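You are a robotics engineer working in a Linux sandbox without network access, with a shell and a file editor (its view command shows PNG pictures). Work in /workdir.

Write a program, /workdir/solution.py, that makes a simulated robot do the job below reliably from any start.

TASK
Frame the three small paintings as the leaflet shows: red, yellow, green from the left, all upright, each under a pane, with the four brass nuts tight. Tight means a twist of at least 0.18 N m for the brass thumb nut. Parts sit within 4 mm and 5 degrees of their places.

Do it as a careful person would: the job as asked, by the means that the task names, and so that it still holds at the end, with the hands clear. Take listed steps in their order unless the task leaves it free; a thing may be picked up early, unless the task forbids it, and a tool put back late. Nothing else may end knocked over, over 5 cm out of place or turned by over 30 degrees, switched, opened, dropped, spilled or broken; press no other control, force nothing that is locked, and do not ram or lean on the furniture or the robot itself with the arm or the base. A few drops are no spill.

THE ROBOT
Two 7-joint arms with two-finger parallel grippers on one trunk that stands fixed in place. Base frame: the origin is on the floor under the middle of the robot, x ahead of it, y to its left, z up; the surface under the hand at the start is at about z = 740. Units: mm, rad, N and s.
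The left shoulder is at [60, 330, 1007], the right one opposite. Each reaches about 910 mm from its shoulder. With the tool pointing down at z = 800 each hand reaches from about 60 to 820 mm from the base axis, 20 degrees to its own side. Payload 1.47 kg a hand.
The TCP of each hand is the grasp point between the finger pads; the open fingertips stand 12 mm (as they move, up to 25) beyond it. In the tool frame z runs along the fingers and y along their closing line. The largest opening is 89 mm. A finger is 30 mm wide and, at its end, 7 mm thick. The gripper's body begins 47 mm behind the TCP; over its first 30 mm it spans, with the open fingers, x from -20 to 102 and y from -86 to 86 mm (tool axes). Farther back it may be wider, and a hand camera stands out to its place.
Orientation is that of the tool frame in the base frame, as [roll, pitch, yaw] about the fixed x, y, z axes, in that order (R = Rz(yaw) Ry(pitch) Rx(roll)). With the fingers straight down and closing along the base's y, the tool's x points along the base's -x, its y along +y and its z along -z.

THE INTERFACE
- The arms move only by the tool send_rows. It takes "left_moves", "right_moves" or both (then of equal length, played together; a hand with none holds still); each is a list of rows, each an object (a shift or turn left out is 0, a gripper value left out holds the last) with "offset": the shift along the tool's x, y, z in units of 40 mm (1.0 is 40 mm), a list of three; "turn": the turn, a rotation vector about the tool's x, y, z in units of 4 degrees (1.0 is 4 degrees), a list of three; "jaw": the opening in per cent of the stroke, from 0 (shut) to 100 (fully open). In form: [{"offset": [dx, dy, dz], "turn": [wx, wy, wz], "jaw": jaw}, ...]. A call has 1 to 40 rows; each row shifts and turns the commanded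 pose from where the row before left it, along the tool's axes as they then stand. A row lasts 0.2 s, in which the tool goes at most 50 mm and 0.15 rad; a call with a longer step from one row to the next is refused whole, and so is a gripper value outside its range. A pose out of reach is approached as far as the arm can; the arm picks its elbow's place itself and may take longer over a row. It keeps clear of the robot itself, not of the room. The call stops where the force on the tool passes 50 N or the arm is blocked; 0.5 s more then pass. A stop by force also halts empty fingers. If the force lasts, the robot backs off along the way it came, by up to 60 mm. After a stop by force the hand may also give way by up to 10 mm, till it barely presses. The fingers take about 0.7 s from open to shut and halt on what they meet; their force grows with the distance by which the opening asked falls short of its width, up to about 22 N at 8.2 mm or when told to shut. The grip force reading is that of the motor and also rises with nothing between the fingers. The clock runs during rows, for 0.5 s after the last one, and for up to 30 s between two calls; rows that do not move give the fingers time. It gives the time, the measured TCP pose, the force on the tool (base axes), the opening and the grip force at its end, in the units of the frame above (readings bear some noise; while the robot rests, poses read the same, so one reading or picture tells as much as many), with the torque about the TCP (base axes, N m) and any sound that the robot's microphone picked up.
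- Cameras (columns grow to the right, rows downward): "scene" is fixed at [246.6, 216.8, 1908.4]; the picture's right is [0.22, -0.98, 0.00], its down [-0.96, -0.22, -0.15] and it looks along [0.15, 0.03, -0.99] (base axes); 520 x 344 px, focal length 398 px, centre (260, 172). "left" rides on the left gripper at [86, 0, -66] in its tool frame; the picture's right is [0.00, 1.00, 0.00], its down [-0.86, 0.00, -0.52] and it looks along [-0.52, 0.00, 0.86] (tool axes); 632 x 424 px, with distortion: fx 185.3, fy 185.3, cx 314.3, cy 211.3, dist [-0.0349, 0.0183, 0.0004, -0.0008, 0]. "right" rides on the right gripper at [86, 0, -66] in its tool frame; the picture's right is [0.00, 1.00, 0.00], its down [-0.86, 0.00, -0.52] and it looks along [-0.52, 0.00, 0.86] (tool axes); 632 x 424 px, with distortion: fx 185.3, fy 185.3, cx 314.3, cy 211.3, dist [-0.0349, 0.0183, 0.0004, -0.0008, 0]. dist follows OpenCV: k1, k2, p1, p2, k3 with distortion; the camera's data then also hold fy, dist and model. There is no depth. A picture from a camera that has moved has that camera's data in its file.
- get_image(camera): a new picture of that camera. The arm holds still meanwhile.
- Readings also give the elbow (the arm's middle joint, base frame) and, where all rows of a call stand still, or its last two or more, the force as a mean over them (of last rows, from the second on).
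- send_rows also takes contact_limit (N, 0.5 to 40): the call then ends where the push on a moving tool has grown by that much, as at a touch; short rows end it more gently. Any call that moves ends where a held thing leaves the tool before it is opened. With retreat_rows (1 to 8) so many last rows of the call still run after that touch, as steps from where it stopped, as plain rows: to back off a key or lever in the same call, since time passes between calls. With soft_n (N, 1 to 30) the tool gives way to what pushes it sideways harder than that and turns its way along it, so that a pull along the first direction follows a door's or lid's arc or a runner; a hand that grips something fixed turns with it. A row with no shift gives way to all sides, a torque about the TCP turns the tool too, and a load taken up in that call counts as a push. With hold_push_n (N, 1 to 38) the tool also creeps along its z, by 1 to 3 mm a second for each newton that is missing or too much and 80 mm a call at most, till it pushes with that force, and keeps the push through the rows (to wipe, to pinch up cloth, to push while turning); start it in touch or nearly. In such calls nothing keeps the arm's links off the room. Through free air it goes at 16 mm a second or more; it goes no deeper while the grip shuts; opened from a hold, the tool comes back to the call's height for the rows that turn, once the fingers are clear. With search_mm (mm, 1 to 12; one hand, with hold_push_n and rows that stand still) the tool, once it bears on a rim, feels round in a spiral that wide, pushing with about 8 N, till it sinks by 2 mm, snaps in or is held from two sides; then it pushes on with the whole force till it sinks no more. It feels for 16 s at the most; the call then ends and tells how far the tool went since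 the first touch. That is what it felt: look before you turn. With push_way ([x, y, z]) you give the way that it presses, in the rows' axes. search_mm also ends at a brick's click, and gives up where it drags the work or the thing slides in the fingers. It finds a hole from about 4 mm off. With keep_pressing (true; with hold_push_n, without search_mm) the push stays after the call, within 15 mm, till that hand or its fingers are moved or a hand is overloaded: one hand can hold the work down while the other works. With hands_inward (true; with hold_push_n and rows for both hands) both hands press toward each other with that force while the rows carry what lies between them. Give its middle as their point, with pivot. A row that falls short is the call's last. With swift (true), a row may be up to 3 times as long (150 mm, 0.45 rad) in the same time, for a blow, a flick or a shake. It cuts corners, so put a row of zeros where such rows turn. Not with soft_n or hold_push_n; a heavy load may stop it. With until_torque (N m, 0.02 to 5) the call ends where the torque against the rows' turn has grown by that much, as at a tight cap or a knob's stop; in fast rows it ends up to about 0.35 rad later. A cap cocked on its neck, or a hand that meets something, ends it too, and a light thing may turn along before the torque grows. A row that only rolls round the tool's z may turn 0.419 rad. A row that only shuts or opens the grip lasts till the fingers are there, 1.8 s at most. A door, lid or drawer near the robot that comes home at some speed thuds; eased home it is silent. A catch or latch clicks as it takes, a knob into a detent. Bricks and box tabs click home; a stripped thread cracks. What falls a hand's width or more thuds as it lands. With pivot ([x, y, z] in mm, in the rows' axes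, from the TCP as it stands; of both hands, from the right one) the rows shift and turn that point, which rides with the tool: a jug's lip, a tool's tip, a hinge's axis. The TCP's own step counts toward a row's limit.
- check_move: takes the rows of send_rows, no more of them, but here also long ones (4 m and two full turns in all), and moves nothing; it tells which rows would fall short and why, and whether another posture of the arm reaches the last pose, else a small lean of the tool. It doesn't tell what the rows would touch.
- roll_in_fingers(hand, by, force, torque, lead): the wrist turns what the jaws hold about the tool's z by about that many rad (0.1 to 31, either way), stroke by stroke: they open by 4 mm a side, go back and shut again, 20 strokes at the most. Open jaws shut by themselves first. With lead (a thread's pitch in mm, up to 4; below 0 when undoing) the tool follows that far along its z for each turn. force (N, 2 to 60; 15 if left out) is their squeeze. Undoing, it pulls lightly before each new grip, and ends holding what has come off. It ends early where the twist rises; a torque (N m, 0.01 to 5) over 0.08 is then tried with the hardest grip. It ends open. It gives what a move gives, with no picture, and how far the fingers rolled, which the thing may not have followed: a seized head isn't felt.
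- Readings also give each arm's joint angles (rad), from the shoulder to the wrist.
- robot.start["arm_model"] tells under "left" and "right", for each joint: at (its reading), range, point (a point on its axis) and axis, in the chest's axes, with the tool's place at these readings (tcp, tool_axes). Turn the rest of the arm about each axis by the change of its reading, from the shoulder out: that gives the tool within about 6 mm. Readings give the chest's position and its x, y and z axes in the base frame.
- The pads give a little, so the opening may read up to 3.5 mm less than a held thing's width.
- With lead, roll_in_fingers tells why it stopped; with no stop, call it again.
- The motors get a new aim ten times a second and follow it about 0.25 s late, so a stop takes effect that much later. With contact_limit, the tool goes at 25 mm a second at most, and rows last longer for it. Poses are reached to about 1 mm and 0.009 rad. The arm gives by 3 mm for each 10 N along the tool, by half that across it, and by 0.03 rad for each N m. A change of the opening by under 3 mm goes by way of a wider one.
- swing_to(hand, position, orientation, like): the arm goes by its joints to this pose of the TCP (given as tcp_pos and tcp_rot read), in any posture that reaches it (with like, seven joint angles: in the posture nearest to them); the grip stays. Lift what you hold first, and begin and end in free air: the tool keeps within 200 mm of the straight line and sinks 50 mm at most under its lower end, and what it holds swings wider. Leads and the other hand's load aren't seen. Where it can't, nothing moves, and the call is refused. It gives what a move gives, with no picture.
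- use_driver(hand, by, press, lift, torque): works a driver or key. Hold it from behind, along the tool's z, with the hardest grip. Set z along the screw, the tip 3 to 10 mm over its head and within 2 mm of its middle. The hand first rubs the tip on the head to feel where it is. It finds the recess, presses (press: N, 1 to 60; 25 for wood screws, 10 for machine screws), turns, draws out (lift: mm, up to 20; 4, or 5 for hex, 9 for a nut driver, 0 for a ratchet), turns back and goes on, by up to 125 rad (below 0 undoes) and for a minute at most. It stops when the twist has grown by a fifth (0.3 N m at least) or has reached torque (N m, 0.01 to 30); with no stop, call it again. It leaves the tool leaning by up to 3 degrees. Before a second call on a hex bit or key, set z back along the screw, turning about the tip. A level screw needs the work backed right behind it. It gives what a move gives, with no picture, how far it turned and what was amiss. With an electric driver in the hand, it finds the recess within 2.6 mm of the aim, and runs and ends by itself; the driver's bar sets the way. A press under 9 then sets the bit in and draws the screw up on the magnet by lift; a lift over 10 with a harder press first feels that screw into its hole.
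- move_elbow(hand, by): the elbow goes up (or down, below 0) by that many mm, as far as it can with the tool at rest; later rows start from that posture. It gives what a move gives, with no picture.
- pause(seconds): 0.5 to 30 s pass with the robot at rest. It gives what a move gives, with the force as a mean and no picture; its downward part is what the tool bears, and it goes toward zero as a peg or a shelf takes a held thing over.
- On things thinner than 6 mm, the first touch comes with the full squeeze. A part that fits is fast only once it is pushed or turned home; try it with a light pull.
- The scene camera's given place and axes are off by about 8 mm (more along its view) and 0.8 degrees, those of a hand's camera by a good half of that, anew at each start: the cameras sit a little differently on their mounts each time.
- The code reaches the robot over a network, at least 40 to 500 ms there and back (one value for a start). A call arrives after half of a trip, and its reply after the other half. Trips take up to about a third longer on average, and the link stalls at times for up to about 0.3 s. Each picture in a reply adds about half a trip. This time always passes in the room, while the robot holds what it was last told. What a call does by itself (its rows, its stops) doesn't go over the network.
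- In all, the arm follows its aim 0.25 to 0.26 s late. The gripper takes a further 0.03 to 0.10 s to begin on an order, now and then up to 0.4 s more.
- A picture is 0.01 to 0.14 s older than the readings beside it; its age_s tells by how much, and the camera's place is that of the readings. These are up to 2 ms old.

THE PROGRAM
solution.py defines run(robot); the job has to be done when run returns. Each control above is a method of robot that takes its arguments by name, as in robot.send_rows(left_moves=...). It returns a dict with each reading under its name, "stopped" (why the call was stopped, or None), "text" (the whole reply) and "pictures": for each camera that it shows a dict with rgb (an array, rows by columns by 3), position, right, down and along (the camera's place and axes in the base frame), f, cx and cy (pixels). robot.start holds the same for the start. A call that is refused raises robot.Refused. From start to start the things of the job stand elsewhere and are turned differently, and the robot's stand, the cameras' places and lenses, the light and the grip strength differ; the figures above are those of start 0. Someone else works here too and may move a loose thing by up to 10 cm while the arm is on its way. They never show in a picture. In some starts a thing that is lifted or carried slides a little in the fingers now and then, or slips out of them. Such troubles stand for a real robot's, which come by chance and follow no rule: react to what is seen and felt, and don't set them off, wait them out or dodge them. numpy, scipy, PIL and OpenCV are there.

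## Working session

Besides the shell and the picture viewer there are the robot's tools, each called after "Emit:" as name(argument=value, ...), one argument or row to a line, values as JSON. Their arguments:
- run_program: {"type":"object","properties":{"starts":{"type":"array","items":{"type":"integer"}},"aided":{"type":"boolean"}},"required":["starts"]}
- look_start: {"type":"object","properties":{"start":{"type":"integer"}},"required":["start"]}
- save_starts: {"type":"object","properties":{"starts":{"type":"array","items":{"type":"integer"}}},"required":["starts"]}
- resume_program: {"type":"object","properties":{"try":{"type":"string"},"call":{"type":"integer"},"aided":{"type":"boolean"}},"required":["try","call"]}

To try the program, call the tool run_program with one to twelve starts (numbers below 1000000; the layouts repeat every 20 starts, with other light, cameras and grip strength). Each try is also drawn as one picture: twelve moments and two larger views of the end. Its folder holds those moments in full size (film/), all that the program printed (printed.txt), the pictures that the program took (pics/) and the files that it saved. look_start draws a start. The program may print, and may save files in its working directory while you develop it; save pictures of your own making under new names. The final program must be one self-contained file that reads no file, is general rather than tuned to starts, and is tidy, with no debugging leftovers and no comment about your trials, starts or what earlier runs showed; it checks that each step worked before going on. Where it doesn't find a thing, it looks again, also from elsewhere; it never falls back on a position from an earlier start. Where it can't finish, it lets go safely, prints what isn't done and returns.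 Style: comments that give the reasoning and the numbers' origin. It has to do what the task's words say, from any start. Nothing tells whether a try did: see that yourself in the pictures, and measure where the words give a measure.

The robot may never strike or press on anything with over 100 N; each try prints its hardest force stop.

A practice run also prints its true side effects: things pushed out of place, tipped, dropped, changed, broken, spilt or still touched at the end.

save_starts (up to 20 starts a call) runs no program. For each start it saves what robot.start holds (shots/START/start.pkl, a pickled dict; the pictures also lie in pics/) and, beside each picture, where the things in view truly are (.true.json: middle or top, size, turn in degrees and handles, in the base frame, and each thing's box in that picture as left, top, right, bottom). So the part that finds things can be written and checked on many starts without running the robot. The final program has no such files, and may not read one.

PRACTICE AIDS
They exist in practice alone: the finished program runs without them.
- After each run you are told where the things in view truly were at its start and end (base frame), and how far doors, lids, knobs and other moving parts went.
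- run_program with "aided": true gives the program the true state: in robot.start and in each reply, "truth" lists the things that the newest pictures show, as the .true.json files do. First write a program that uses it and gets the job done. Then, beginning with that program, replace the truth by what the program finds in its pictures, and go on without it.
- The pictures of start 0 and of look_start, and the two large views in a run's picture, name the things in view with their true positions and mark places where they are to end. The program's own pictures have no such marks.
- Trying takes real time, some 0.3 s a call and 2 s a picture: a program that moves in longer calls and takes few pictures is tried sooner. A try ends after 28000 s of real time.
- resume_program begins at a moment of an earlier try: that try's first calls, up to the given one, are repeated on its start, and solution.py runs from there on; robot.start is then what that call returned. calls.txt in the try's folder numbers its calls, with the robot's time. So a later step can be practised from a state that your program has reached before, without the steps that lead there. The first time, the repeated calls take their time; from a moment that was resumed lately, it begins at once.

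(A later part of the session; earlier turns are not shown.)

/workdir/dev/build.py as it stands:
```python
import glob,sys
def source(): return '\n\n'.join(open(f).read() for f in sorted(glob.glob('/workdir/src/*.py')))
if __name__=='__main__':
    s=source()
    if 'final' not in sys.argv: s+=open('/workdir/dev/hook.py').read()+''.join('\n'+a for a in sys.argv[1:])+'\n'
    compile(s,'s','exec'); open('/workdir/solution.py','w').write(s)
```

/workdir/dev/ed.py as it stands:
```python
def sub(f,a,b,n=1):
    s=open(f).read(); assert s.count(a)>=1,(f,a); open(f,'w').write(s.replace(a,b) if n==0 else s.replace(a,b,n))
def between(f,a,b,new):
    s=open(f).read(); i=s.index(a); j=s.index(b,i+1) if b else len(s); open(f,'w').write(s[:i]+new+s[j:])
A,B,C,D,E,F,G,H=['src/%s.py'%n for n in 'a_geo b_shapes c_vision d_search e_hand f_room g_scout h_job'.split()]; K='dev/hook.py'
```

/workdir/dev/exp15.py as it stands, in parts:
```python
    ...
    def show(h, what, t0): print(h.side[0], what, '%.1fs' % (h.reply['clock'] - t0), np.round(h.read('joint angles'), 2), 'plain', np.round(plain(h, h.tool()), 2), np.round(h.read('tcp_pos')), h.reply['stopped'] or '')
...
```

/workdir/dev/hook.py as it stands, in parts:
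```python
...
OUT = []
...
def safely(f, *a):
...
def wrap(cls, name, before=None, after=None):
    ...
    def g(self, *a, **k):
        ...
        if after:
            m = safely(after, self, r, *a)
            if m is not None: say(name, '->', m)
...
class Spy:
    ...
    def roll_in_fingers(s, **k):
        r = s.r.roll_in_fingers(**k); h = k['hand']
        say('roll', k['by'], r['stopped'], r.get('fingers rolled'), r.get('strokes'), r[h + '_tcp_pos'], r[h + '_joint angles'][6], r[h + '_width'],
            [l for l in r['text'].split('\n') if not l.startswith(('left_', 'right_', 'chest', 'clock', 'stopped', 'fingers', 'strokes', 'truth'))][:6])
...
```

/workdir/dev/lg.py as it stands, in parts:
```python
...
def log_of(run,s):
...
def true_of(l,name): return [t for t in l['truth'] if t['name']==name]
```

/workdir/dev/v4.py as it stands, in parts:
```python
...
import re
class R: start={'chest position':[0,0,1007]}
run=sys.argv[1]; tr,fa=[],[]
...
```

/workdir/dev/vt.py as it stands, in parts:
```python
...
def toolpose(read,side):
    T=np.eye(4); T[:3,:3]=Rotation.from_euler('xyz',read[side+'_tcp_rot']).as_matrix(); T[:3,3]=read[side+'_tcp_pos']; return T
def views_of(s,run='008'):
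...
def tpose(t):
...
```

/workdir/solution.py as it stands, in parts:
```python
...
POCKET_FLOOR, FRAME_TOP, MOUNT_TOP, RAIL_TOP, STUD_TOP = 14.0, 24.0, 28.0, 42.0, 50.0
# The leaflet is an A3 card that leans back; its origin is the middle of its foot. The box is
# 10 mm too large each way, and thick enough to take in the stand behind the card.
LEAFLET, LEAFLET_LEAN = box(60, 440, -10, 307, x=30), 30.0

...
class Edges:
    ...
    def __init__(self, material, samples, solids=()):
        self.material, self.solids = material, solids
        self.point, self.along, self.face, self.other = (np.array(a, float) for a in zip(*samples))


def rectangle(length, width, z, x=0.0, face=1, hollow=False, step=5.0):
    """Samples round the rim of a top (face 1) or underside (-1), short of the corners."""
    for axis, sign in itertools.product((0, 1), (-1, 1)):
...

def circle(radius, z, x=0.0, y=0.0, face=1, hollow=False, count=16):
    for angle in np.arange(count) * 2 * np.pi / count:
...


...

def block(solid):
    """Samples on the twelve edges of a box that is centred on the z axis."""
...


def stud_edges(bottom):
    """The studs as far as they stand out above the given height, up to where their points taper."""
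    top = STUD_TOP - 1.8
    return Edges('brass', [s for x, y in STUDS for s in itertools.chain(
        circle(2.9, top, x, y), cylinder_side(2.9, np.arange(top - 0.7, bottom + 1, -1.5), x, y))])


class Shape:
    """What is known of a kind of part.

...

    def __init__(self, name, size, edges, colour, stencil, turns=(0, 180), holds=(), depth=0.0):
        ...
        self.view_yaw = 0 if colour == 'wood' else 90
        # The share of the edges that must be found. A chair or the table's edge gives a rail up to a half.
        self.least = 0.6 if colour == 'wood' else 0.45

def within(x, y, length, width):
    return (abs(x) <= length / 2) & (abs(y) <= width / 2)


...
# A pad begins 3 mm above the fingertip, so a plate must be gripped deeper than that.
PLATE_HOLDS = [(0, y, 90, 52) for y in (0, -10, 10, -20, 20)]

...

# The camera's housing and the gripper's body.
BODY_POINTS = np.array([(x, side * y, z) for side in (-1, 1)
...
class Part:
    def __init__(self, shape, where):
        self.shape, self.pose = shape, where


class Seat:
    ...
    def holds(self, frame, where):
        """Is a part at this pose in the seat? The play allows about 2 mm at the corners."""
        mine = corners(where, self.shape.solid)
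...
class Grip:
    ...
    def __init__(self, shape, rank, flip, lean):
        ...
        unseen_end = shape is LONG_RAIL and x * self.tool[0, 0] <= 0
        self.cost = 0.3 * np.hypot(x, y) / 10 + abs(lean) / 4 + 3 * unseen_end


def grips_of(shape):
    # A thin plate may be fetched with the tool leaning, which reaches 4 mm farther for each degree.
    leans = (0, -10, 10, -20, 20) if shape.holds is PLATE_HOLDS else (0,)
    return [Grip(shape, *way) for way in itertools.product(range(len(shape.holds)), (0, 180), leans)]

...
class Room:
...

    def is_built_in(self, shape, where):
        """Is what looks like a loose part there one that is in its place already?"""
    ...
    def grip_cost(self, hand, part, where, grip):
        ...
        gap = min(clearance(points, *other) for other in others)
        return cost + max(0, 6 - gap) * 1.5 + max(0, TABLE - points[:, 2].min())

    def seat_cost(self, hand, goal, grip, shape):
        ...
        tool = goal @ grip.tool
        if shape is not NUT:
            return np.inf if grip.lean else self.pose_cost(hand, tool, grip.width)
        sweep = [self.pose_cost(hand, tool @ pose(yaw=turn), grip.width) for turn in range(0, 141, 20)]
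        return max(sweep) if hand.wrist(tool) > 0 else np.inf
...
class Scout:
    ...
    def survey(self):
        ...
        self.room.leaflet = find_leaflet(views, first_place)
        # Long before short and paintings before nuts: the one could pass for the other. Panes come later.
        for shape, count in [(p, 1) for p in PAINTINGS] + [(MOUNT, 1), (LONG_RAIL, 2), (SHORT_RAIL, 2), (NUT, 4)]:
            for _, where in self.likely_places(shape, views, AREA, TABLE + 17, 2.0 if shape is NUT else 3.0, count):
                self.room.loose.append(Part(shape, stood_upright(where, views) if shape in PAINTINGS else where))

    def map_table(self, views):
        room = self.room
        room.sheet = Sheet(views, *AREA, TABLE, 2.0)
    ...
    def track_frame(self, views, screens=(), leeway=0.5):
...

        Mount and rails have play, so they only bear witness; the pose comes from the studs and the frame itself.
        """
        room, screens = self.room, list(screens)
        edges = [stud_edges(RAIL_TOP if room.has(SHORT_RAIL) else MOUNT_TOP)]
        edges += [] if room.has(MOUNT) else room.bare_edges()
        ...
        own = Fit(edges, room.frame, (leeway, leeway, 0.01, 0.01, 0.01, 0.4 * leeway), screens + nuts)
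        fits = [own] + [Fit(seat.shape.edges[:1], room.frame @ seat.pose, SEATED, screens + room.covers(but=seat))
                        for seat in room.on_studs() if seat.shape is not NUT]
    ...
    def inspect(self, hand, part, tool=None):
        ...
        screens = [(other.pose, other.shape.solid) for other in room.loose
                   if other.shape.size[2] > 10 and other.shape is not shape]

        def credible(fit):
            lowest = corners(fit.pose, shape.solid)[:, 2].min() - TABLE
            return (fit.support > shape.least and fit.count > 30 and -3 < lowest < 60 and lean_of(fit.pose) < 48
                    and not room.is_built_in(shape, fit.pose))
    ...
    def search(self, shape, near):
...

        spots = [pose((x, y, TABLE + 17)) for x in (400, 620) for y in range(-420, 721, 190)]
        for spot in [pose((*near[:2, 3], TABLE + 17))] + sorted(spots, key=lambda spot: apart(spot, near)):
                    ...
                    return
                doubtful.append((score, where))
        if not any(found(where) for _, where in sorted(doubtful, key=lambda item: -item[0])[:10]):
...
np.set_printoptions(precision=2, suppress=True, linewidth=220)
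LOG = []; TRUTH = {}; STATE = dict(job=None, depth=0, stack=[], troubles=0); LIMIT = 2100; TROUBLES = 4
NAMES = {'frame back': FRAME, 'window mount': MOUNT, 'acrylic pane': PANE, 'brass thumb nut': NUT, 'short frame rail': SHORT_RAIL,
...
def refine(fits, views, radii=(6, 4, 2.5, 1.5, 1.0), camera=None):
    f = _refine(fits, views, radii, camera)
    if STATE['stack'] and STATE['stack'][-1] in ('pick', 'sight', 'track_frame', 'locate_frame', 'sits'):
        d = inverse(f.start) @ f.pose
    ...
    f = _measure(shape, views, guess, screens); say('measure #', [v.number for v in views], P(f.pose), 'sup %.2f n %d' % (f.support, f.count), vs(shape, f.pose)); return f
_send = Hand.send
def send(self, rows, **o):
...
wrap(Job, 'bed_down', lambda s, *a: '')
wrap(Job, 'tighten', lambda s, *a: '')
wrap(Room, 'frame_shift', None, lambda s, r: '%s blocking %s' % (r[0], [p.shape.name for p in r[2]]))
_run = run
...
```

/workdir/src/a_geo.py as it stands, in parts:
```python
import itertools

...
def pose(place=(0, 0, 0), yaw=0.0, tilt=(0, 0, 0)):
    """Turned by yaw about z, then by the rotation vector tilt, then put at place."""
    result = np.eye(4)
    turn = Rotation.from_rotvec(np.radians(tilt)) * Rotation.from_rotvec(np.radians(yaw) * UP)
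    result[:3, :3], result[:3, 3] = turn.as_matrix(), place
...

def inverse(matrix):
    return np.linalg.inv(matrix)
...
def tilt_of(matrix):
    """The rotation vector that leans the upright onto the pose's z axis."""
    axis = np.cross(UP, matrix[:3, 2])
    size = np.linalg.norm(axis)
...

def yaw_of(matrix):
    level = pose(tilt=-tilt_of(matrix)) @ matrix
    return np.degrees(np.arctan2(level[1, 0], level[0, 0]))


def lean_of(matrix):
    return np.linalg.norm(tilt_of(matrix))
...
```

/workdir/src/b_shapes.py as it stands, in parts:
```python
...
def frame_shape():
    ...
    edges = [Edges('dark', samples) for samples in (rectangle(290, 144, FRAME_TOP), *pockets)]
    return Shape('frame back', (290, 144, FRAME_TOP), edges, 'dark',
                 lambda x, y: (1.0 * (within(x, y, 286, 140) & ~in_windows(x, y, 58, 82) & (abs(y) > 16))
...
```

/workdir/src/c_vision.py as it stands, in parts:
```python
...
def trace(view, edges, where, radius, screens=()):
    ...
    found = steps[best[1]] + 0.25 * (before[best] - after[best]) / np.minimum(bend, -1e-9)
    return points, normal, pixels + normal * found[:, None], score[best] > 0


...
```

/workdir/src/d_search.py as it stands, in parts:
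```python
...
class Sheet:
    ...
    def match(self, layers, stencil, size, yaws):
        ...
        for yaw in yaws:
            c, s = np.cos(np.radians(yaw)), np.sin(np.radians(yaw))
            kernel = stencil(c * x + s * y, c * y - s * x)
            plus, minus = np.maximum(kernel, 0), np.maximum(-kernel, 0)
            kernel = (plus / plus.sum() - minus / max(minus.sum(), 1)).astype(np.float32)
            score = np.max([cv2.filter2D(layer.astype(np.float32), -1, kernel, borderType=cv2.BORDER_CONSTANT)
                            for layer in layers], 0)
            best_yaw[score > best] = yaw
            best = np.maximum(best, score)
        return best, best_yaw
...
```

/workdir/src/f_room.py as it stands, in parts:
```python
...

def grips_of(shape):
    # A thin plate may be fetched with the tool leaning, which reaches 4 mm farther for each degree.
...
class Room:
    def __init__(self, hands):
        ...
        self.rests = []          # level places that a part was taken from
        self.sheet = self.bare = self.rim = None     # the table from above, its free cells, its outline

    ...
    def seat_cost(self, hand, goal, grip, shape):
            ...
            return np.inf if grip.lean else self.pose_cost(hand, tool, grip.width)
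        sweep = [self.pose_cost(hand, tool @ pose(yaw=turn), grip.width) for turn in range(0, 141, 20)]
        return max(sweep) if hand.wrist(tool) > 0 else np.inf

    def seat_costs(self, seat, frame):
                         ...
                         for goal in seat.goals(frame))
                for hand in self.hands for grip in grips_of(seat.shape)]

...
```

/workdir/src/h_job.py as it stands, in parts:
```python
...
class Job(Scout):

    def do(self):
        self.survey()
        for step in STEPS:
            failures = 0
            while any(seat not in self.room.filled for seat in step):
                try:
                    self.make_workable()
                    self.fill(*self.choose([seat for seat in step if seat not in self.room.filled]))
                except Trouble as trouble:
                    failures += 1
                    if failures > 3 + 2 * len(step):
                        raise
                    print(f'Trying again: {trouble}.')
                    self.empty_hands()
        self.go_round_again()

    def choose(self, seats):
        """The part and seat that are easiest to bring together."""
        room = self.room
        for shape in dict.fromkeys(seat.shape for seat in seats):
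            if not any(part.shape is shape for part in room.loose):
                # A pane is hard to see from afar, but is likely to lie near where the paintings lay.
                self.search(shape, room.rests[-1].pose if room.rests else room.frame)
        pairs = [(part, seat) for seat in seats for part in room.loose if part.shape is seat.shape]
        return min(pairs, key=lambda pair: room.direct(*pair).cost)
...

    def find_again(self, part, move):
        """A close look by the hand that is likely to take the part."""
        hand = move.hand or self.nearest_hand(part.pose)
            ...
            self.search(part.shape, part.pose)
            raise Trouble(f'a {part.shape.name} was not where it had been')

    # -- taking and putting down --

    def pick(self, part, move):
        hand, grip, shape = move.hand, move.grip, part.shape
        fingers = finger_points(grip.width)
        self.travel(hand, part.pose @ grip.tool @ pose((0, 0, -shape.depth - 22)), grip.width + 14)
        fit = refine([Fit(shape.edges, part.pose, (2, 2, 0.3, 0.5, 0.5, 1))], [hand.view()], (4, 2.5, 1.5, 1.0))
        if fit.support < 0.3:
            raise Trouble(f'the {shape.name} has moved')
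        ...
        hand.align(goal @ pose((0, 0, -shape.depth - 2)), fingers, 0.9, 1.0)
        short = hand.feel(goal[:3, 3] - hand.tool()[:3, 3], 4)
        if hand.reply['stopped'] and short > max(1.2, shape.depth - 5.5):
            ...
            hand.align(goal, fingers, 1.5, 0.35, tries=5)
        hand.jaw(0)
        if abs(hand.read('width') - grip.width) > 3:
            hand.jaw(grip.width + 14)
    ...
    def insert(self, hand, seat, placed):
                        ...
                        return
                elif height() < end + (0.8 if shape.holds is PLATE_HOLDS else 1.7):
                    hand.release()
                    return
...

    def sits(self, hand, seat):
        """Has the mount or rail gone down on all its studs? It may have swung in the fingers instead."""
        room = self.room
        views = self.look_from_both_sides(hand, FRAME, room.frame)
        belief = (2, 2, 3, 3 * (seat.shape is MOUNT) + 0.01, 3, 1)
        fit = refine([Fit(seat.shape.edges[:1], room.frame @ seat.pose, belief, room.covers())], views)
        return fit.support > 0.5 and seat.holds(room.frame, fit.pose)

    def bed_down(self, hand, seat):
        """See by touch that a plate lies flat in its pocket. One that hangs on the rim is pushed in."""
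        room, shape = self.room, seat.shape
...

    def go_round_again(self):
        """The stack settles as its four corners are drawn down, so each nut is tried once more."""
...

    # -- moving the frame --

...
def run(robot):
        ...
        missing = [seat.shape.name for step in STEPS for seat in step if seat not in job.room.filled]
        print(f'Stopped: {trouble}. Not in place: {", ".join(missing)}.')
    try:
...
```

```bash
cd /workdir && cat > /tmp/e.py <<'E'
exec(open('dev/ed.py').read())
# shapes
sub(B,'''        self.point, self.along, self.face, self.other = (np.array(a, float) for a in zip(*samples))
''','''        self.point, self.along, self.face, self.other = (np.array(a, float) for a in zip(*samples))

    def shifted(self, by):
        return Edges(self.material, zip(self.point + by, self.along, self.face, self.other))
''')
between(B,'def stud_edges','class Shape','''def stud_edges(bottom):
    """A stud as far as it stands out above the given height, up to where its point tapers."""
    top = STUD_TOP - 1.8
    return Edges('brass', [*circle(2.9, top), *cylinder_side(2.9, np.arange(top - 0.7, bottom + 1, -1.5))])


''')
between(B,'def circle','def block','''def circle(radius, z, x=0.0, face=1, hollow=False, count=16):
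    for angle in np.arange(count) * 2 * np.pi / count:
        normal = np.array([np.cos(angle), np.sin(angle), 0])
        yield normal * radius + (x, 0, z), np.cross(UP, normal), face * UP, -normal if hollow else normal


def cylinder_side(radius, heights, count=24):
    """Lines up a cylinder's side; in each view two of them are its outline."""
    half = pose(yaw=180 / count)[:3, :3]
    for z in heights:
        for point, _, _, normal in circle(radius, z, count=count):
            yield point, UP, half @ normal, half.T @ normal


''')
between(B,"        # The share of the edges that must be found.","\n\ndef within","""        # The stencil's score that is worth a close look, and the share of the edges that must be found then.
        # A chair or the table's edge gives a rail up to a half of both. Only half of a pane's sides show.
        self.likely, self.least = {'wood': (0.6, 0.6), 'teal': (0.48, 0.33)}.get(colour, (0.3, 0.45))
        # About how high its top is, on the table, a tray or a tray's blocks.
        self.height = TABLE + (11 if colour == 'teal' else 17)
""")
sub(B,"PLATE_HOLDS = [(0, y, 90, 52) for y in (0, -10, 10, -20, 20)]","PLATE_HOLDS = [(0, y, 90, 52) for y in (0, -10, 10, -20, 20)] + [(0, 0, 0, 76)]")
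# room
sub(F,'''        self.shape, self.pose = shape, where
''','''        self.shape, self.pose = shape, where
        self.bumps = []          # where the fingertips were when they met something beside it
''')
between(F,'''        """Is a part at this pose in the seat?''','\n\n# The leaflet','''        """Is a part at this pose in the seat, or can it be brought in without lifting it?"""
        if self.shape is NUT:
            return apart(frame @ self.pose, where) < 4
        # The play allows about 2 mm at the corners. A plate that hangs on its pocket's rim can be pushed in.
        leeway = (5, 5, 12) if self.shape.holds is PLATE_HOLDS else (3.5, 3.5, 2.5)
        mine = corners(where, self.shape.solid)
        return any(np.all(abs(corners(goal, self.shape.solid) - mine) < leeway) for goal in self.goals(frame))
''')
sub(F,'''        self.cost = 0.3 * np.hypot(x, y) / 10 + abs(lean) / 4 + 3 * unseen_end
''','''        # A plate taken by its ends leaves the fingers little room, so that is the last resort.
        self.cost = 0.03 * np.hypot(x, y) + abs(lean) / 4 + 3 * unseen_end + 13 * (self.width > 70)
''')
between(F,"    # A thin plate may be fetched","    return [Grip(","""    # A part may be fetched with the tool leaning, which reaches 4 mm farther for each degree.
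    leans = (0, -10, 10, -20, 20) if shape.holds is PLATE_HOLDS else (0,) if shape is FRAME else (0, -10, 10)
""")
sub(F,'''    def is_built_in(''','''    def landmarks(self):
        """Edges that have no play on the frame: its studs, the nuts on them, and its own while they show."""
        stud = [stud_edges(RAIL_TOP if self.has(SHORT_RAIL) else MOUNT_TOP)]
        marks = [] if self.has(MOUNT) else self.bare_edges()
        for seat in STEPS[-1]:
            place = seat.pose[:3, 3]
            marks += ([edges.shifted(place) for edges in NUT.edges] if seat in self.filled
                      else [edges.shifted(place * (1, 1, 0)) for edges in stud])
        return marks

    def seat_of(self, part):
        """The seat that a loose part has got into by itself, or without all having gone to plan."""
        return next((seat for step in STEPS for seat in step if seat.shape is part.shape
                     and seat not in self.filled and seat.holds(self.frame, part.pose)), None)

    def is_built_in(''')
sub(F,'''        return cost + max(0, 6 - gap)''','''        tips = apply(tool, finger_ends(grip.width))
        cost += sum(8 * ramp(np.linalg.norm(tips[:, None] - bump, axis=2).min(), 45, 15) for bump in part.bumps)
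        return cost + max(0, 6 - gap)''')
sub(F,'''        if shape is not NUT:
            return np.inf if grip.lean else self.pose_cost(hand, tool, grip.width)
''','''        if grip.lean:
            return np.inf
        if shape is not NUT:
            return self.pose_cost(hand, tool, grip.width)
''')
sub(E,'''# The camera's housing and''','''def finger_ends(width):
    """The middles of the two fingertips as they come down beside something of this width."""
    return np.array([(0, side * (width / 2 + 10), fingertip(width)) for side in (-1, 1)])


# The camera's housing and''')
# scout
between(G,"        # Long before short and paintings","    def map_table","""        # Long before short and paintings before nuts: the one could pass for the other.
        kit = [(painting, 1) for painting in PAINTINGS]
        for shape, count in kit + [(MOUNT, 1), (LONG_RAIL, 2), (SHORT_RAIL, 2), (NUT, 4), (PANE, 3)]:
            for _, where in self.likely_places(shape, views, AREA, shape.height, 2 if shape in (NUT, PANE) else 3, count):
                self.room.loose.append(Part(shape, stood_upright(where, views) if shape in PAINTINGS else where))

""")
between(G,"        edges = [stud_edges(","        fits = [own]","""        own = Fit(room.landmarks(), room.frame, (leeway, leeway, 0.01, 0.01, 0.01, 0.4 * leeway), screens)
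""")
sub(G,"the pose comes from the studs and the frame itself.","the pose comes from the landmarks.")
sub(G,'''                   if other.shape.size[2] > 10 and other.shape is not shape]
''','''                   if other.shape.size[2] > 10 and other.shape is not shape]
        if shape is PANE:        # the sides of two that are in place would make up a third between them
            screens += [(room.frame @ seat.pose, PANE.solid) for seat in room.filled if seat.shape is PANE]
''')
sub(G,"fit.count > 30","fit.count > 36")
between(G,"        spots = [pose((x, y, TABLE + 17))","                doubtful.append","""        # The places overlap widely, for a pane shows only from 25 degrees or more beside the upright.
        spots = [pose((x, y, 0)) for x in (400, 620) for y in range(-420, 721, 190)]
        for spot in [near] + sorted(spots, key=lambda spot: apart(spot, near)):
            centre = np.r_[spot[:2, 3], shape.height]
            view = self.look(self.nearest_hand(spot), tool_pose(centre + (120 + shape.size.max() / 3) * UP, 180))
            for score, where in self.likely_places(shape, [view], (centre - 300, centre + 300), centre[2], 2.0, 3):
                if score > shape.likely and found(where):
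                    return
""")
# job
sub(H,"failures > 3 + 2 * len(step)","failures > 5 + 3 * len(step)")
between(H,"                # A pane is hard to see","    def find_again","""                self.search(shape, room.frame)
        pairs = [(part, seat) for seat in seats for part in room.loose if part.shape is seat.shape]
        return min(pairs, key=lambda pair: -1 if room.seat_of(pair[0]) is pair[1] else room.direct(*pair).cost)

    def fill(self, part, seat):
        \"\"\"Bring the part into its seat, if need be by way of the table and the other hand.\"\"\"
        room = self.room
        for _ in range(5):
            hand = self.find_again(part, room.plan(part, seat))
            if room.seat_of(part):
                seat = room.seat_of(part)
                if part.shape is NUT:
                    hand = self.reach_for_stud(seat, part.pose[2, 3] - room.frame[2, 3])
            else:
                move = room.plan(part, seat)
                if np.isinf(move.cost):
                    raise Trouble(f'no hand can bring the {part.shape.name} to its place')
                hand = move.hand
                self.pick(part, move)
                if move.seat is None:
                    self.set_down(hand, move.goal)
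                    continue
                self.insert(hand, seat, inverse(room.frame) @ move.goal)
            if part.shape is NUT:
                self.tighten(hand, seat)
            elif part.shape.holds is PLATE_HOLDS:
                self.bed_down(hand, seat)
            elif not self.sits(hand, seat):
                continue
            room.loose.remove(part)
            room.filled.append(seat)
            return
        raise Trouble(f'the {part.shape.name} does not go into its place')

""")
sub(H,"""            raise Trouble(f'a {part.shape.name} was not where it had been')
""","""            raise Trouble(f'a {part.shape.name} was not where it had been')
        return hand
""")
sub(H,'''"""A close look by the hand that is likely to take the part."""''','''"""A close look by the hand that is likely to take the part; gives that hand."""''')
between(H,"        fingers = finger_points(grip.width)\n","        fit = refine","""        # Where a finger has met something before, such as a tray's rim, less room and less depth must do.
        opening, least_depth = (grip.width + 8, 3.5) if part.bumps else (grip.width + 14, 5.5)
        fingers = finger_points(grip.width)
        self.travel(hand, part.pose @ grip.tool @ pose((0, 0, -shape.depth - 22)), opening)
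""")
sub(H,"if fit.support < 0.3:","if fit.support < 0.6 * shape.least - 0.05:")
between(H,"        short = hand.feel(goal","        hand.jaw(0)\n","""        depth = shape.depth - hand.feel(goal[:3, 3] - hand.tool()[:3, 3], 4)
        if hand.reply['stopped'] and depth < min(shape.depth - 1.2, least_depth):
            part.bumps.append(apply(hand.tool(), finger_ends(grip.width)))
            hand.rise(15)
            raise Trouble(f'the fingers met something beside the {shape.name}')
        if shape.depth < 6:
            # The fingertips sink as they close, so a thin part is met gently and at the right height.
            hand.jaw(grip.width + 5)
            hand.align(goal, fingers, 1.5, 0.35, tries=5)
""")
sub(H,"""                elif height() < end + (0.8 if shape.holds is PLATE_HOLDS else 1.7):
""","""                elif height() < end + (0.8 if shape.holds is PLATE_HOLDS else 4.5):
                    # Nothing could stop a rail less than 7 mm above its seat; it has slid in the fingers.
""")
between(H,"    def sits(","    def bed_down","""    def sits(self, hand, seat):
        \"\"\"Feel whether the mount or rail is down: if it hangs on a stud, its middle is 7 mm or more too high.\"\"\"
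        room, shape = self.room, seat.shape
        spots = [(other, room.frame @ seat.pose @ tool_pose((x, y, shape.size[2]), yaw + flip), np.hypot(x, y))
                 for other in self.hands for x, y, yaw, _ in shape.holds for flip in (0, 180)]
        hand, tool, _ = min(spots, key=lambda spot: room.pose_cost(spot[0], pose(25 * UP) @ spot[1], 14)
                            + spot[2] / 10 + 8 * (spot[0] is not hand) + abs(hand.wrist(spot[1]) - hand.unwound_wrist()) / 100)
        return -1.5 < self.touch(hand, tool, headroom=18) - seat.pose[2, 3] - shape.size[2] < 2.5

""")
between(H,"    def go_round_again","    # -- moving the frame","""    def reach_for_stud(self, seat, height):
        \"\"\"The same for a nut that is at this height on its stud, from afar; gives the hand.\"\"\"
        room = self.room
        move = cheapest(room.seat_costs(seat, room.frame))
        hand = move.hand or self.nearest_hand(room.frame @ seat.pose)
        tool = move.goal @ move.grip.tool if move.hand else tool_pose((0, 0, 0), 120)
        yaw = yaw_of(inverse(room.frame) @ tool @ DOWN)
        self.locate_frame(hand)              # tightening a nut can turn the frame a little
        self.reach_round_nut(hand, tool_pose((*seat.pose[:2, 3], height + NUT.size[2]), yaw))
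        return hand

    def go_round_again(self):
        \"\"\"The stack settles as its four corners are drawn down, so each nut is tried once more.\"\"\"
        for seat in self.room.filled[-4:]:
            self.tighten(self.reach_for_stud(seat, RAIL_TOP), seat)

""")
sub(K,"LIMIT = 2100; TROUBLES = 4","LIMIT = 3000; TROUBLES = 6")
sub(K,"in ('pick', 'sight', 'track_frame', 'locate_frame', 'sits')","in ('pick', 'track_frame', 'locate_frame')")
sub(K,"_send = Hand.send","""_mh = measure_held
def measure_held(shape, view, held, screens):
    f = _mh(shape, view, held, screens); d = inverse(view.tool) @ f.pose @ inverse(held)
    say('held #', view.number, 'sup %.2f n %d' % (f.support, f.count), 'moved', (inverse(view.tool) @ f.pose)[:3, 3] - held[:3, 3], turn_of(d)); return f
_send = Hand.send""")
sub(K,"m = safely(after, self, r, *a)","m = safely(after, self, r, *a)")
sub(K,"wrap(Job, 'tighten', lambda s, *a: '')","wrap(Job, 'tighten', lambda s, *a: '')\nwrap(Job, 'reach_for_stud', lambda s, seat, h: '===== again %s' % seat.pose[:3, 3])")
E
python /tmp/e.py && python dev/build.py && python -m pyflakes solution.py 2>&1 | head; sed -n '/    def pick/,/    def set_down/p' src/h_job.py
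```

```text
python3.13: No module named pyflakes
    def pick(self, part, move):
        hand, grip, shape = move.hand, move.grip, part.shape
        # Where a finger has met something before, such as a tray's rim, less room and less depth must do.
        opening, least_depth = (grip.width + 8, 3.5) if part.bumps else (grip.width + 14, 5.5)
        fingers = finger_points(grip.width)
        self.travel(hand, part.pose @ grip.tool @ pose((0, 0, -shape.depth - 22)), opening)
        fit = refine([Fit(shape.edges, part.pose, (2, 2, 0.3, 0.5, 0.5, 1))], [hand.view()], (4, 2.5, 1.5, 1.0))
        if fit.support < 0.6 * shape.least - 0.05:
            raise Trouble(f'the {shape.name} has moved')
        part.pose = fit.pose
        goal = part.pose @ grip.tool
        hand.align(goal @ pose((0, 0, -shape.depth - 2)), fingers, 0.9, 1.0)
        depth = shape.depth - hand.feel(goal[:3, 3] - hand.tool()[:3, 3], 4)
        if hand.reply['stopped'] and depth < min(shape.depth - 1.2, least_depth):
            part.bumps.append(apply(hand.tool(), finger_ends(grip.width)))
            hand.rise(15)
            raise Trouble(f'the fingers met something beside the {shape.name}')
        if shape.depth < 6:
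            # The fingertips sink as they close, so a thin part is met gently and at the right height.
            hand.jaw(grip.width + 5)
            hand.align(goal, fingers, 1.5, 0.35, tries=5)
        hand.jaw(0)
        if abs(hand.read('width') - grip.width) > 3:
            hand.jaw(grip.width + 14)
            raise Trouble(f'the fingers did not close on the {shape.name} as they should')
        # The pads centre the part and square it up; along them it stays as it lay.
        slip = inverse(hand.tool()) @ goal
        hand.part, hand.grip_width = part, hand.read('width')
        hand.held = pose(slip[:3, 3] * (1, 0, 1), tilt=turn_of(slip) * (0, 1, 0)) @ inverse(grip.tool)
        if lean_of(part.pose) < 4 and apart(part.pose, self.room.frame) > 170:
            self.room.rests.append(Part(shape, pose(part.pose[:3, 3], yaw_of(part.pose))))
        hand.go(pose(8 * UP) @ hand.tool(), step=4.0, rest=0)

    def set_down(self, hand, where):
```

```bash
cd /workdir && for m in teal print wood brass ivory; do echo $m $(grep -h -A1 " pick " runs/017_start*/trace.txt | grep "fit $m" | sed 's/.*sup \([0-9.]*\) n \([0-9]*\).*/\1(\2)/' | sort -n | head -8); done; grep -h "has moved\|not where" runs/01[4-7]_start*/trace.txt | head -20
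```

```text
teal 0.43(33) 0.56(41) 0.59(45) 0.70(53) 0.72(55) 0.72(55) 0.72(55) 0.74(56)
print 1.00(72) 1.00(72) 1.00(72) 1.00(72) 1.00(72) 1.00(72) 1.00(72) 1.00(72)
wood 0.39(41) 0.40(42) 0.45(46) 0.52(53) 0.57(62) 0.58(59) 0.59(60) 0.63(65)
brass 0.67(31) 0.70(32) 0.74(34) 0.76(35) 0.76(35) 0.76(35) 0.78(36) 0.78(36)
ivory 1.00(122) 1.00(126) 1.00(127) 1.00(129) 1.00(129) 1.00(130) 1.00(131) 1.00(133)
1015.0   TROUBLE a long rail was not where it had been
1073.5       TROUBLE the frame is not where it was
1073.5     TROUBLE the frame is not where it was
1073.5   TROUBLE the frame is not where it was
1154.6       TROUBLE the frame is not where it was
1154.6     TROUBLE the frame is not where it was
1154.6   TROUBLE the frame is not where it was
1238.2       TROUBLE the frame is not where it was
1238.2     TROUBLE the frame is not where it was
1238.2   TROUBLE the frame is not where it was
1378.4       TROUBLE the frame is not where it was
1378.4     TROUBLE the frame is not where it was
1378.4   TROUBLE the frame is not where it was
1452.5       TROUBLE the frame is not where it was
1452.5     TROUBLE the frame is not where it was
1452.5   TROUBLE the frame is not where it was
1527.2       TROUBLE the frame is not where it was
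1527.2     TROUBLE the frame is not where it was
1527.2   TROUBLE the frame is not where it was
1601.1       TROUBLE the frame is not where it was
```

```bash
cd /workdir && cat > /tmp/e.py <<'E'
exec(open('dev/ed.py').read())
sub(H,"if fit.support < 0.6 * shape.least - 0.05:","if fit.support < 0.25:")
sub(H,"(grip.width + 8, 3.5)","(grip.width + 9, 3.5)")
between(H,"    def do(self):","    def choose","""    def do(self):
        self.persist(self.survey)
        for step in STEPS:
            for _ in step:
                self.persist(self.fill_one, step)
        # The stack settles as its four corners are drawn down, so each nut is tried once more.
        for seat in self.room.filled[-4:]:
            self.persist(self.tighten_again, seat)

    def persist(self, action, *arguments):
        for tries_left in reversed(range(8)):
            try:
                return action(*arguments)
            except (Trouble, self.robot.Refused) as trouble:
                if not tries_left:
                    raise
                print(f'Trying again: {trouble}.')
                self.empty_hands()

    def fill_one(self, step):
        self.make_workable()
        self.fill(*self.choose([seat for seat in step if seat not in self.room.filled]))

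""")
between(H,"    def go_round_again","    # -- moving the frame","""    def tighten_again(self, seat):
        self.tighten(self.reach_for_stud(seat, RAIL_TOP), seat)

""")
sub(H,"""        print(f'Stopped: {trouble}. Not in place: {", ".join(missing)}.')""","""        print(f'Stopped: {trouble}. Not done: {", ".join(missing) or "the last check of the nuts"}.')""")
E
python /tmp/e.py && python dev/build.py && cat > /tmp/a.py <<'E'
exec(open('dev/lg.py').read())
import re
# false pane fits of start 18 with the seated panes as screens; true ones too
for s in (18,11,2):
    L,cams=log_of('017',s)
    for line in open(f'runs/017_start{s}/trace.txt'):
        m=re.search(r'measure # \[(\d+), (\d+)\] \(([-\d.]+) ([-\d.]+) ([-\d.]+) y([-\d.]+) t([\d.]+)\) sup ([\d.]+) n (\d+) TRUE-ERR \[(.*?)\]',line)
        if not m: continue
        a,b=int(m[1]),int(m[2]); l=L[a]
        if not 3<=len(l['filled'])<6 or float(m[8])<.3: continue
        err=np.abs(np.array(m[10].split(),float)).max()
        w=pose([float(m[k]) for k in (3,4,5)],float(m[6]))
        if apart(w,l['frame'])>200 and err<3: continue
        scr=[(l['frame']@p,PANE.solid) for n,p in l['filled'] if n=='pane']
        f=measure(PANE,[L[a]['view'],L[b]['view']],w,scr)
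        print(s,a,w[:3,3],'err %.0f'%err,m[8],m[9],'->',desc(f),'%.0f'%apart(w,l['frame']))
E
python /tmp/a.py | awk '{k=$1" "int($3/5)" "int($4/5); if (c[k]++<2) print}' | head -30
```

```text
18 48 [432.3  16.1 740. ] err 0 0.44 54 -> [432.38  16.05 739.96] yaw 90.56 tilt [-0.59  0.07] sup 0.44 n 54 177
18 48 [432.3  16.1 740. ] err 0 0.44 54 -> [432.38  16.05 739.96] yaw -89.44 tilt [-0.59  0.07] sup 0.44 n 54 177
18 54 [570.1 127.5 760. ] err 1 0.64 78 -> [569.89 127.19 764.99] yaw 88.95 tilt [ 3.01 -5.58] sup 0.25 n 17 1
18 54 [570.1 127.5 760. ] err 1 0.64 78 -> [569.89 127.19 764.99] yaw 88.95 tilt [ 3.01 -5.58] sup 0.25 n 17 1
18 73 [571.9  75.  761.7] err 29 0.39 39 -> [571.36  72.8  765.5 ] yaw 90.38 tilt [ 3.13 -3.06] sup 0.12 n 14 52
18 75 [568.7 178.5 763.2] err 50 0.46 51 -> [567.57 167.53 782.79] yaw 78.00 tilt [-10.22 -21.01] sup 0.25 n 31 51
11 66 [480.2  26.5 740.3] err 1 0.38 58 -> [480.19  26.52 740.3 ] yaw 89.76 tilt [ 0.08 -0.03] sup 0.38 n 58 197
11 66 [480.2  26.5 740.3] err 1 0.38 58 -> [480.19  26.52 740.3 ] yaw -90.24 tilt [ 0.07 -0.03] sup 0.38 n 58 197
11 66 [450.4 -99.9 747. ] err 127 0.35 39 -> [ 451.24 -102.14  748.67] yaw -4.04 tilt [4.46 0.94] sup 0.36 n 54 320
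11 71 [514.8 191.9 759.4] err 1 0.81 74 -> [516.08 190.55 766.76] yaw -4.79 tilt [ 2.3  -1.34] sup 0.10 n 9 82
11 73 [514.7 192.4 759.1] err 1 0.69 100 -> [515.19 191.73 765.56] yaw -3.88 tilt [-1.32  0.23] sup 0.12 n 16 82
11 82 [ 448.1 -136.9  745.3] err 164 0.37 32 -> [ 447.46 -127.06  755.23] yaw -1.48 tilt [3.91 9.58] sup 0.23 n 32 355
11 96 [573.8 189.1 753.6] err 59 0.39 37 -> [570.92 188.25 755.12] yaw -5.94 tilt [-3.78 -5.17] sup 0.21 n 18 23
11 111 [463.8 178.  749.7] err 51 0.40 40 -> [463.46 175.25 749.32] yaw -2.01 tilt [1.15 0.55] sup 0.33 n 20 133
11 113 [ 442.6 -136.2  743.7] err 163 0.30 18 -> [ 443.4  -136.32  736.79] yaw -0.52 tilt [-0.85  2.2 ] sup 0.18 n 21 356
11 130 [465.4 199.5 750.9] err 50 0.39 39 -> [463.13 196.62 754.04] yaw -13.34 tilt [ 11.38 -12.37] sup 0.21 n 23 132
11 132 [571.4 187.4 756.2] err 56 0.36 34 -> [582.5  185.28 762.39] yaw -1.42 tilt [-4.78  7.9 ] sup 0.14 n 16 25
11 134 [466.9 203.4 758. ] err 49 0.37 37 -> [470.18 205.15 757.31] yaw -8.07 tilt [ 7.39 -3.61] sup 0.22 n 17 131
11 143 [ 448.  -136.5  745. ] err 164 0.30 25 -> [ 446.17 -123.99  757.67] yaw -2.09 tilt [2.11 0.12] sup 0.22 n 27 354
11 151 [463.1 198.8 753.2] err 52 0.34 36 -> [465.52 196.72 752.48] yaw -9.31 tilt [10.6 -2.4] sup 0.17 n 12 134
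11 155 [468.8 203.2 760.4] err 47 0.39 39 -> [468.24 203.33 753.58] yaw -6.38 tilt [ 5.84 -0.33] sup 0.25 n 19 129
11 164 [ 441.9 -123.4  757.4] err 150 0.31 29 -> [ 446.41 -124.49  758.29] yaw -2.17 tilt [2.27 3.24] sup 0.27 n 33 345
2 39 [449.  144.4 755.7] err 9 0.34 52 -> [451.57 137.4  764.58] yaw -20.91 tilt [0.17 1.15] sup 0.66 n 94 6
2 39 [451.3 136.7 764.6] err 0 0.80 97 -> [451.32 136.74 764.66] yaw -20.91 tilt [0.49 1.05] sup 0.80 n 98 5
```

```bash
cd /workdir && cat > /tmp/e.py <<'E'
exec(open('dev/ed.py').read())
sub(C,"""    return points, normal, pixels + normal * found[:, None], score[best] > 0
""","""    good = score[best] > 0
    # It says nothing against a pane if a side that is seen within 20 degrees of edge on does not show.
    counted = good | (edges.material != 'teal') | (abs(other[keep]) > 0.35)
    return points[counted], normal[counted], (pixels + normal * found[:, None])[counted], good[counted]
""")
E
python /tmp/e.py; cat > /tmp/a.py <<'E'
exec(open('dev/lg.py').read())
import re
T,Fa=[],[]
for s in (18,11,2,1,3,10,0,15):
    L,cams=log_of('017',s); done=set()
    for line in open(f'runs/017_start{s}/trace.txt'):
        m=re.search(r'measure # \[(\d+), (\d+)\] \(([-\d.]+) ([-\d.]+) ([-\d.]+) y([-\d.]+) t([\d.]+)\) sup ([\d.]+) n (\d+) TRUE-ERR \[(.*?)\]',line)
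        if not m: continue
        a,b=int(m[1]),int(m[2]); l=L[a]
        if not 3<=len(l['filled'])<6 or float(m[8])<.22: continue
        err=np.abs(np.array(m[10].split(),float)).max()
        w=pose([float(m[k]) for k in (3,4,5)],float(m[6]))
        key=(int(w[0,3]/8),int(w[1,3]/8))
        if key in done or err<3 and abs(w[2,3]-759.7)<1.2: continue
        done.add(key)
        scr=[(l['frame']@p,PANE.solid) for n,p in l['filled'] if n=='pane']
        f=measure(PANE,[L[a]['view'],L[b]['view']],w,scr)
        e=min(np.linalg.norm(apply(f.pose,2*UP)-t['centre']) for t in true_of(l,'acrylic pane'))
        (T if e<3 else Fa).append((round(float(f.support),2),int(f.count),s,a))
print(sorted(T)); print(sorted(Fa)[::-1][:14])
E
python /tmp/a.py
```

```text
[(0.0, 0, 11, 90), (0.0, 0, 18, 75), (0.67, 76, 18, 27), (0.69, 54, 18, 48), (0.7, 74, 11, 61), (0.7, 74, 18, 43), (0.7, 76, 3, 40), (0.72, 59, 18, 98), (0.72, 79, 0, 35), (0.74, 71, 15, 29), (0.74, 75, 1, 38), (0.75, 82, 15, 39), (0.75, 94, 2, 39), (0.76, 58, 11, 66), (0.76, 73, 1, 48), (0.76, 83, 10, 50), (0.78, 82, 3, 33), (0.79, 64, 18, 112), (0.79, 78, 1, 61), (0.79, 80, 2, 26), (0.79, 82, 10, 36), (0.79, 84, 0, 33), (0.8, 61, 18, 121), (0.8, 78, 2, 44), (0.8, 80, 3, 47), (0.8, 86, 18, 36), (0.81, 83, 11, 54), (0.83, 89, 0, 26), (0.86, 95, 2, 33), (0.86, 96, 10, 43), (0.87, 73, 10, 55), (0.87, 98, 2, 35), (0.88, 98, 2, 39), (0.89, 68, 3, 52), (0.9, 95, 0, 40), (0.95, 72, 1, 64), (0.95, 96, 15, 34), (0.98, 112, 1, 43), (1.0, 70, 1, 57), (1.0, 109, 15, 46)]
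[(0.68, 23, 11, 130), (0.47, 29, 11, 35), (0.44, 32, 11, 82), (0.43, 54, 11, 66), (0.43, 31, 11, 35), (0.42, 30, 1, 55), (0.41, 32, 18, 54), (0.41, 24, 18, 58), (0.4, 34, 11, 48), (0.4, 20, 11, 35), (0.39, 33, 11, 164), (0.38, 25, 11, 37), (0.38, 22, 1, 55), (0.37, 26, 1, 55)]
```

```bash
cd /workdir && cat > /tmp/e.py <<'E'
exec(open('dev/ed.py').read())
sub(B,"""        # A chair or the table's edge gives a rail up to a half of both. Only half of a pane's sides show.
""","""        # A chair or the table's edge gives a rail up to a half of both, a tray's blocks a pane nearly as much.
""")
sub(B,"'teal': (0.48, 0.33)","'teal': (0.48, 0.55)")
E
python /tmp/e.py; cat > dev/mock.py <<'E'
# a kinematic stand-in: no pictures, no physics; catches programming errors and tries the planner
exec(open('dev/lg.py').read())
import time
class Mock:
    class Refused(Exception): pass
    def __init__(s):
        s.T={'left':tool_pose((410,215,1040),0),'right':tool_pose((420,-200,1080),0)}; s.w={'left':88.7,'right':88.7}; s.start=s.reply(); s.floor=lambda T:0
    def reply(s,stopped=None):
        r={'stopped':stopped,'chest position':[0,0,1007],'clock':0,'text':''}
        for h in s.T:
            r[h+'_tcp_pos']=s.T[h][:3,3].tolist(); r[h+'_tcp_rot']=Rotation.from_matrix(s.T[h][:3,:3]).as_euler('xyz').tolist(); r[h+'_width']=s.w[h]
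            r[h+'_joint angles']=[0]*7
        return r
    def send_rows(s,left_moves=None,right_moves=None,contact_limit=None):
        h='left' if left_moves else 'right'
        for row in left_moves or right_moves:
            o,t=np.array(row.get('offset',(0,0,0)))*40,np.array(row.get('turn',(0,0,0)))*4
            assert np.linalg.norm(o)<=50 and np.linalg.norm(t)<=8.6,(o,t)
            s.T[h]=s.T[h]@pose(o,tilt=t)
            if 'jaw' in row: s.w[h]=max(row['jaw']*.887,s.grip if row['jaw']==0 else 0)
            if contact_limit and s.T[h][2,3]-fingertip(s.w[h])<s.floor(s.w[h]):
                s.T[h][2,3]=s.floor(s.w[h])+fingertip(s.w[h]); return s.reply('touch')
        return s.reply()
    def roll_in_fingers(s,hand,**k): s.w[hand]=38; return s.reply('the twist at the wrist rose to the torque asked for')
class MJ(Job):
    def inspect(s,hand,part,tool=None):
        s.look_from_both_sides(hand,part.shape,part.pose,tool); s.robot.floor=lambda w:0; return True
    def sight(s,hand,placed): 
        if hand.part.shape is NUT: s.robot.floor=lambda w:740+49+14-10.5
    def locate_frame(s,hand): s.robot.floor=lambda w:0
    def pick(s,part,move):
        print('   pick',part.shape.name,move.hand.side,'%.1f'%move.cost,'lean',move.grip.lean,'w',move.grip.width,'seat' if move.seat else 'RELAY',move.goal[:2,3].round()); s.robot.grip=move.grip.width; Job.pick(s,part,move)
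    def touch(s,hand,where,headroom=7):
        s.robot.floor=lambda w:where[2,3]; r=Job.touch(s,hand,where,headroom); s.robot.floor=lambda w:0
        if hand.stretch(hand.tool())>REACH or abs(hand.wrist(hand.tool()))>WRIST_RANGE: print('   TOUCH OUT OF REACH',hand.stretch(hand.tool()),hand.wrist(hand.tool()))
        return r
    def survey(s): pass
Hand.view=lambda s:None
_refine=refine
def refine(fits,views,*a,**k):
    if views[0] is None: fits[0].support=1; return fits[0]
    return _refine(fits,views,*a,**k)
for s in map(int,sys.argv[2:]):
    t0=time.time(); L,cams=log_of(sys.argv[1],s); V=[L[n]['view'] for n in (1,2,3,4)]
    j=MJ(Mock()); j.map_table(V); l=L[14]; r=j.room; r.frame=l['frame']; r.leaflet=l['leaflet']
    T={(t['name'],tuple(t['centre'])):t for n in (1,2,3,4) for t in L[n]['truth']}.values()
    r.loose=[Part(SH[t['name']],tpose(t)) for t in T if t['name'] in SH and t['name']!='frame back']
    print('==',s,len(r.loose)); j.do(); j.finish(); print(len(r.filled),'filled %.0f s'%(time.time()-t0))
print([ (e.material,len(e.point)) for e in r.landmarks()])
E
python dev/mock.py 017 0 10 15 2>&1 | grep -v "lean 0 w .. seat"
```

```text
Still running in the background as job /tmp/bash_jobs.1000/ae37e219409e (pid 5383).
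```

```bash
cd /workdir && kill -- -$(cat /tmp/bash_jobs.1000/ae37e219409e/pid); timeout -s INT 150 python -u dev/mock.py 017 0 2>&1 | tail -40
```

```text
== 0 15
   pick red painting left 0.0 lean 0 w 52 seat [576. 176.]
   pick yellow painting left 0.0 lean 0 w 52 seat [494. 169.]
   pick green painting left 0.0 lean 0 w 52 seat [412. 163.]
   pick pane left 0.0 lean 0 w 52 seat [576. 176.]
   pick pane right 0.0 lean 0 w 52 seat [494. 169.]
   pick pane right 0.0 lean 0 w 52 seat [412. 163.]
   pick window mount left 1.2 lean 0 w 36 seat [494. 169.]
   pick short rail left 0.0 lean 0 w 24 seat [626. 180.]
   pick short rail right 0.0 lean 0 w 24 seat [361. 159.]
   pick long rail left 1.5 lean 0 w 24 seat [489. 229.]
   pick long rail left 1.5 lean 0 w 24 seat [499. 110.]
   pick nut left 0.0 lean 0 w 26 seat [622. 240.]
Traceback (most recent call last):
  File "/workdir/dev/mock.py", line 48, in <module>
    print('==',s,len(r.loose)); j.do(); j.finish(); print(len(r.filled),'filled %.0f s'%(time.time()-t0))
                                ~~~~^^
  File "sol", line 1462, in do
  File "sol", line 1470, in persist
  File "sol", line 1478, in fill_one
  File "sol", line 1732, in make_workable
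  File "sol", line 1087, in workable
  File "sol", line 1087, in <genexpr>
  File "sol", line 1010, in seat_costs
  File "sol", line 910, in cheapest
  File "sol", line 1010, in <genexpr>
  File "sol", line 1005, in seat_cost
  File "sol", line 977, in pose_cost
  File "sol", line 696, in wrist
  File "sol", line 48, in yaw_of
    print('==',s,len(r.loose)); j.do(); j.finish(); print(len(r.filled),'filled %.0f s'%(time.time()-t0))
                       ^^^^^^^^^^^^^^^
  File "sol", line 44, in tilt_of
    t0=time.time(); L,cams=log_of(sys.argv[1],s); V=[L[n]['view'] for n in (1,2,3,4)]
                  ^^^^^^^^^^^^^^^^^^^^^^^^^^^^^^^^^^^^^^^^^^
KeyboardInterrupt
```

```bash
cd /workdir && cat > /tmp/e.py <<'E'
exec(open('dev/ed.py').read())
between(A,"    result = np.eye(4)\n","def inverse","""    c, s = np.cos(np.radians(yaw)), np.sin(np.radians(yaw))
    result = np.eye(4)
    result[:3, :3] = cv2.Rodrigues(np.radians(tilt))[0] @ [[c, -s, 0], [s, c, 0], [0, 0, 1]]
    result[:3, 3] = place
    return result


""")
sub(A,"axis = np.cross(UP, matrix[:3, 2])","axis = np.array([-matrix[1, 2], matrix[0, 2], 0.0])")
between(A,"def yaw_of","def lean_of","""def yaw_of(matrix):
    return np.degrees(np.arctan2(matrix[1, 0] - matrix[0, 1], matrix[0, 0] + matrix[1, 1]))


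""")
sub(F,"""        sweep = [self.pose_cost(hand, tool @ pose(yaw=turn), grip.width) for turn in range(0, 141, 20)]
        return max(sweep) if hand.wrist(tool) > 0 else np.inf
""","""        key = hand, tuple(tool.round(3).flat)        # a nut's many grips and turns come to a few tool poses
        if key not in self.sweeps:
            sweep = (self.pose_cost(hand, tool @ pose(yaw=turn), grip.width) for turn in range(0, 141, 20))
            self.sweeps[key] = max(sweep) if hand.wrist(tool) > 0 else np.inf
        return self.sweeps[key]
""")
sub(F,"""        self.sheet = self.bare""","""        self.sweeps = {}         # what seat_cost has worked out for nuts
        self.sheet = self.bare""")
sub(F,"for hand in self.hands for grip in grips_of(seat.shape)]","for hand in self.hands for grip in grips_of(seat.shape) if not grip.lean]")
sub(F,"""        if grip.lean:
            return np.inf
""","")
sub(F,"def grips_of","@functools.cache\ndef grips_of")
sub(A,"import itertools","import functools\nimport itertools")
E
python /tmp/e.py; cat > /tmp/a.py <<'E'
exec(open('dev/lg.py').read())
r=np.random.default_rng(0)
for _ in range(200):
    y=r.uniform(-180,180); t=np.r_[r.uniform(-40,40,2),0]; m=pose((1,2,3),y,t)
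    assert abs(yaw_of(m)-y)<1e-6 and np.allclose(tilt_of(m),t)
    assert np.allclose(m[:3,:3],(Rotation.from_rotvec(np.radians(t))*Rotation.from_rotvec(np.radians(y)*UP)).as_matrix())
print('ok',pose(tilt=(1e-9,0,0))[2,1],pose(tilt=(1e-3,0,0))[2,1])
E
python /tmp/a.py; timeout -s INT 400 python -u dev/mock.py 017 0 10 15 2>&1 | grep -v "0.0 lean 0 w .. seat" | tail -40
```

```text
ok 1.7453292519943298e-11 1.7453292519057202e-05
== 0 15
   pick window mount left 1.2 lean 0 w 36 seat [494. 169.]
   pick long rail left 1.5 lean 0 w 24 seat [489. 229.]
   pick long rail left 1.5 lean 0 w 24 seat [499. 110.]
15 filled 9 s
== 10 15
   pick long rail right 3.0 lean 0 w 24 RELAY [ 586. -504.]
   pick green painting right 12.0 lean 0 w 52 RELAY [538. -24.]
   pick green painting left 2.2 lean 0 w 52 seat [658. 127.]
   pick pane right 13.2 lean 0 w 52 RELAY [538. -24.]
   pick pane left 4.2 lean 0 w 52 seat [658. 127.]
   pick window mount left 1.2 lean 0 w 36 seat [576. 133.]
   pick short rail right 12.0 lean 0 w 24 RELAY [520. -48.]
   pick short rail left 2.5 lean 0 w 24 seat [709. 123.]
   pick long rail left 1.5 lean 0 w 24 seat [572.  73.]
   pick long rail right 5.9 lean 0 w 24 seat [580. 193.]
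   pick nut right 12.9 lean 0 w 26 RELAY [514. -24.]
   pick nut left 3.2 lean 0 w 26 seat [704.  64.]
   pick nut right 12.0 lean 0 w 26 RELAY [514. -24.]
   pick nut left 2.3 lean 0 w 26 seat [713. 183.]
15 filled 41 s
== 15 15
   pick red painting left 0.3 lean 0 w 52 seat [574. 322.]
   pick yellow painting right 12.0 lean 0 w 52 RELAY [635.  12.]
   pick pane right 0.6 lean 0 w 52 seat [570. 158.]
   pick pane left 18.0 lean 10 w 52 RELAY [635.  12.]
   pick pane right 15.0 lean 0 w 52 RELAY [635.  12.]
   pick window mount left 1.2 lean 0 w 36 seat [572. 240.]
   pick short rail left 0.8 lean 0 w 24 seat [569. 107.]
   pick long rail left 1.5 lean 0 w 24 seat [512. 241.]
   pick long rail left 4.7 lean 0 w 24 seat [632. 239.]
   pick nut right 12.0 lean 0 w 26 RELAY [448. -24.]
   pick nut left 2.3 lean 0 w 26 seat [629. 106.]
15 filled 41 s
[('brass', 120), ('bore', 16), ('brass', 120), ('bore', 16), ('brass', 120), ('bore', 16), ('brass', 120), ('bore', 16)]
```

```bash
cd /workdir && python dev/build.py && python -c "import ast;ast.parse(open('solution.py').read())" && cp -r src /tmp/src_018
```

```text
(no output)
```

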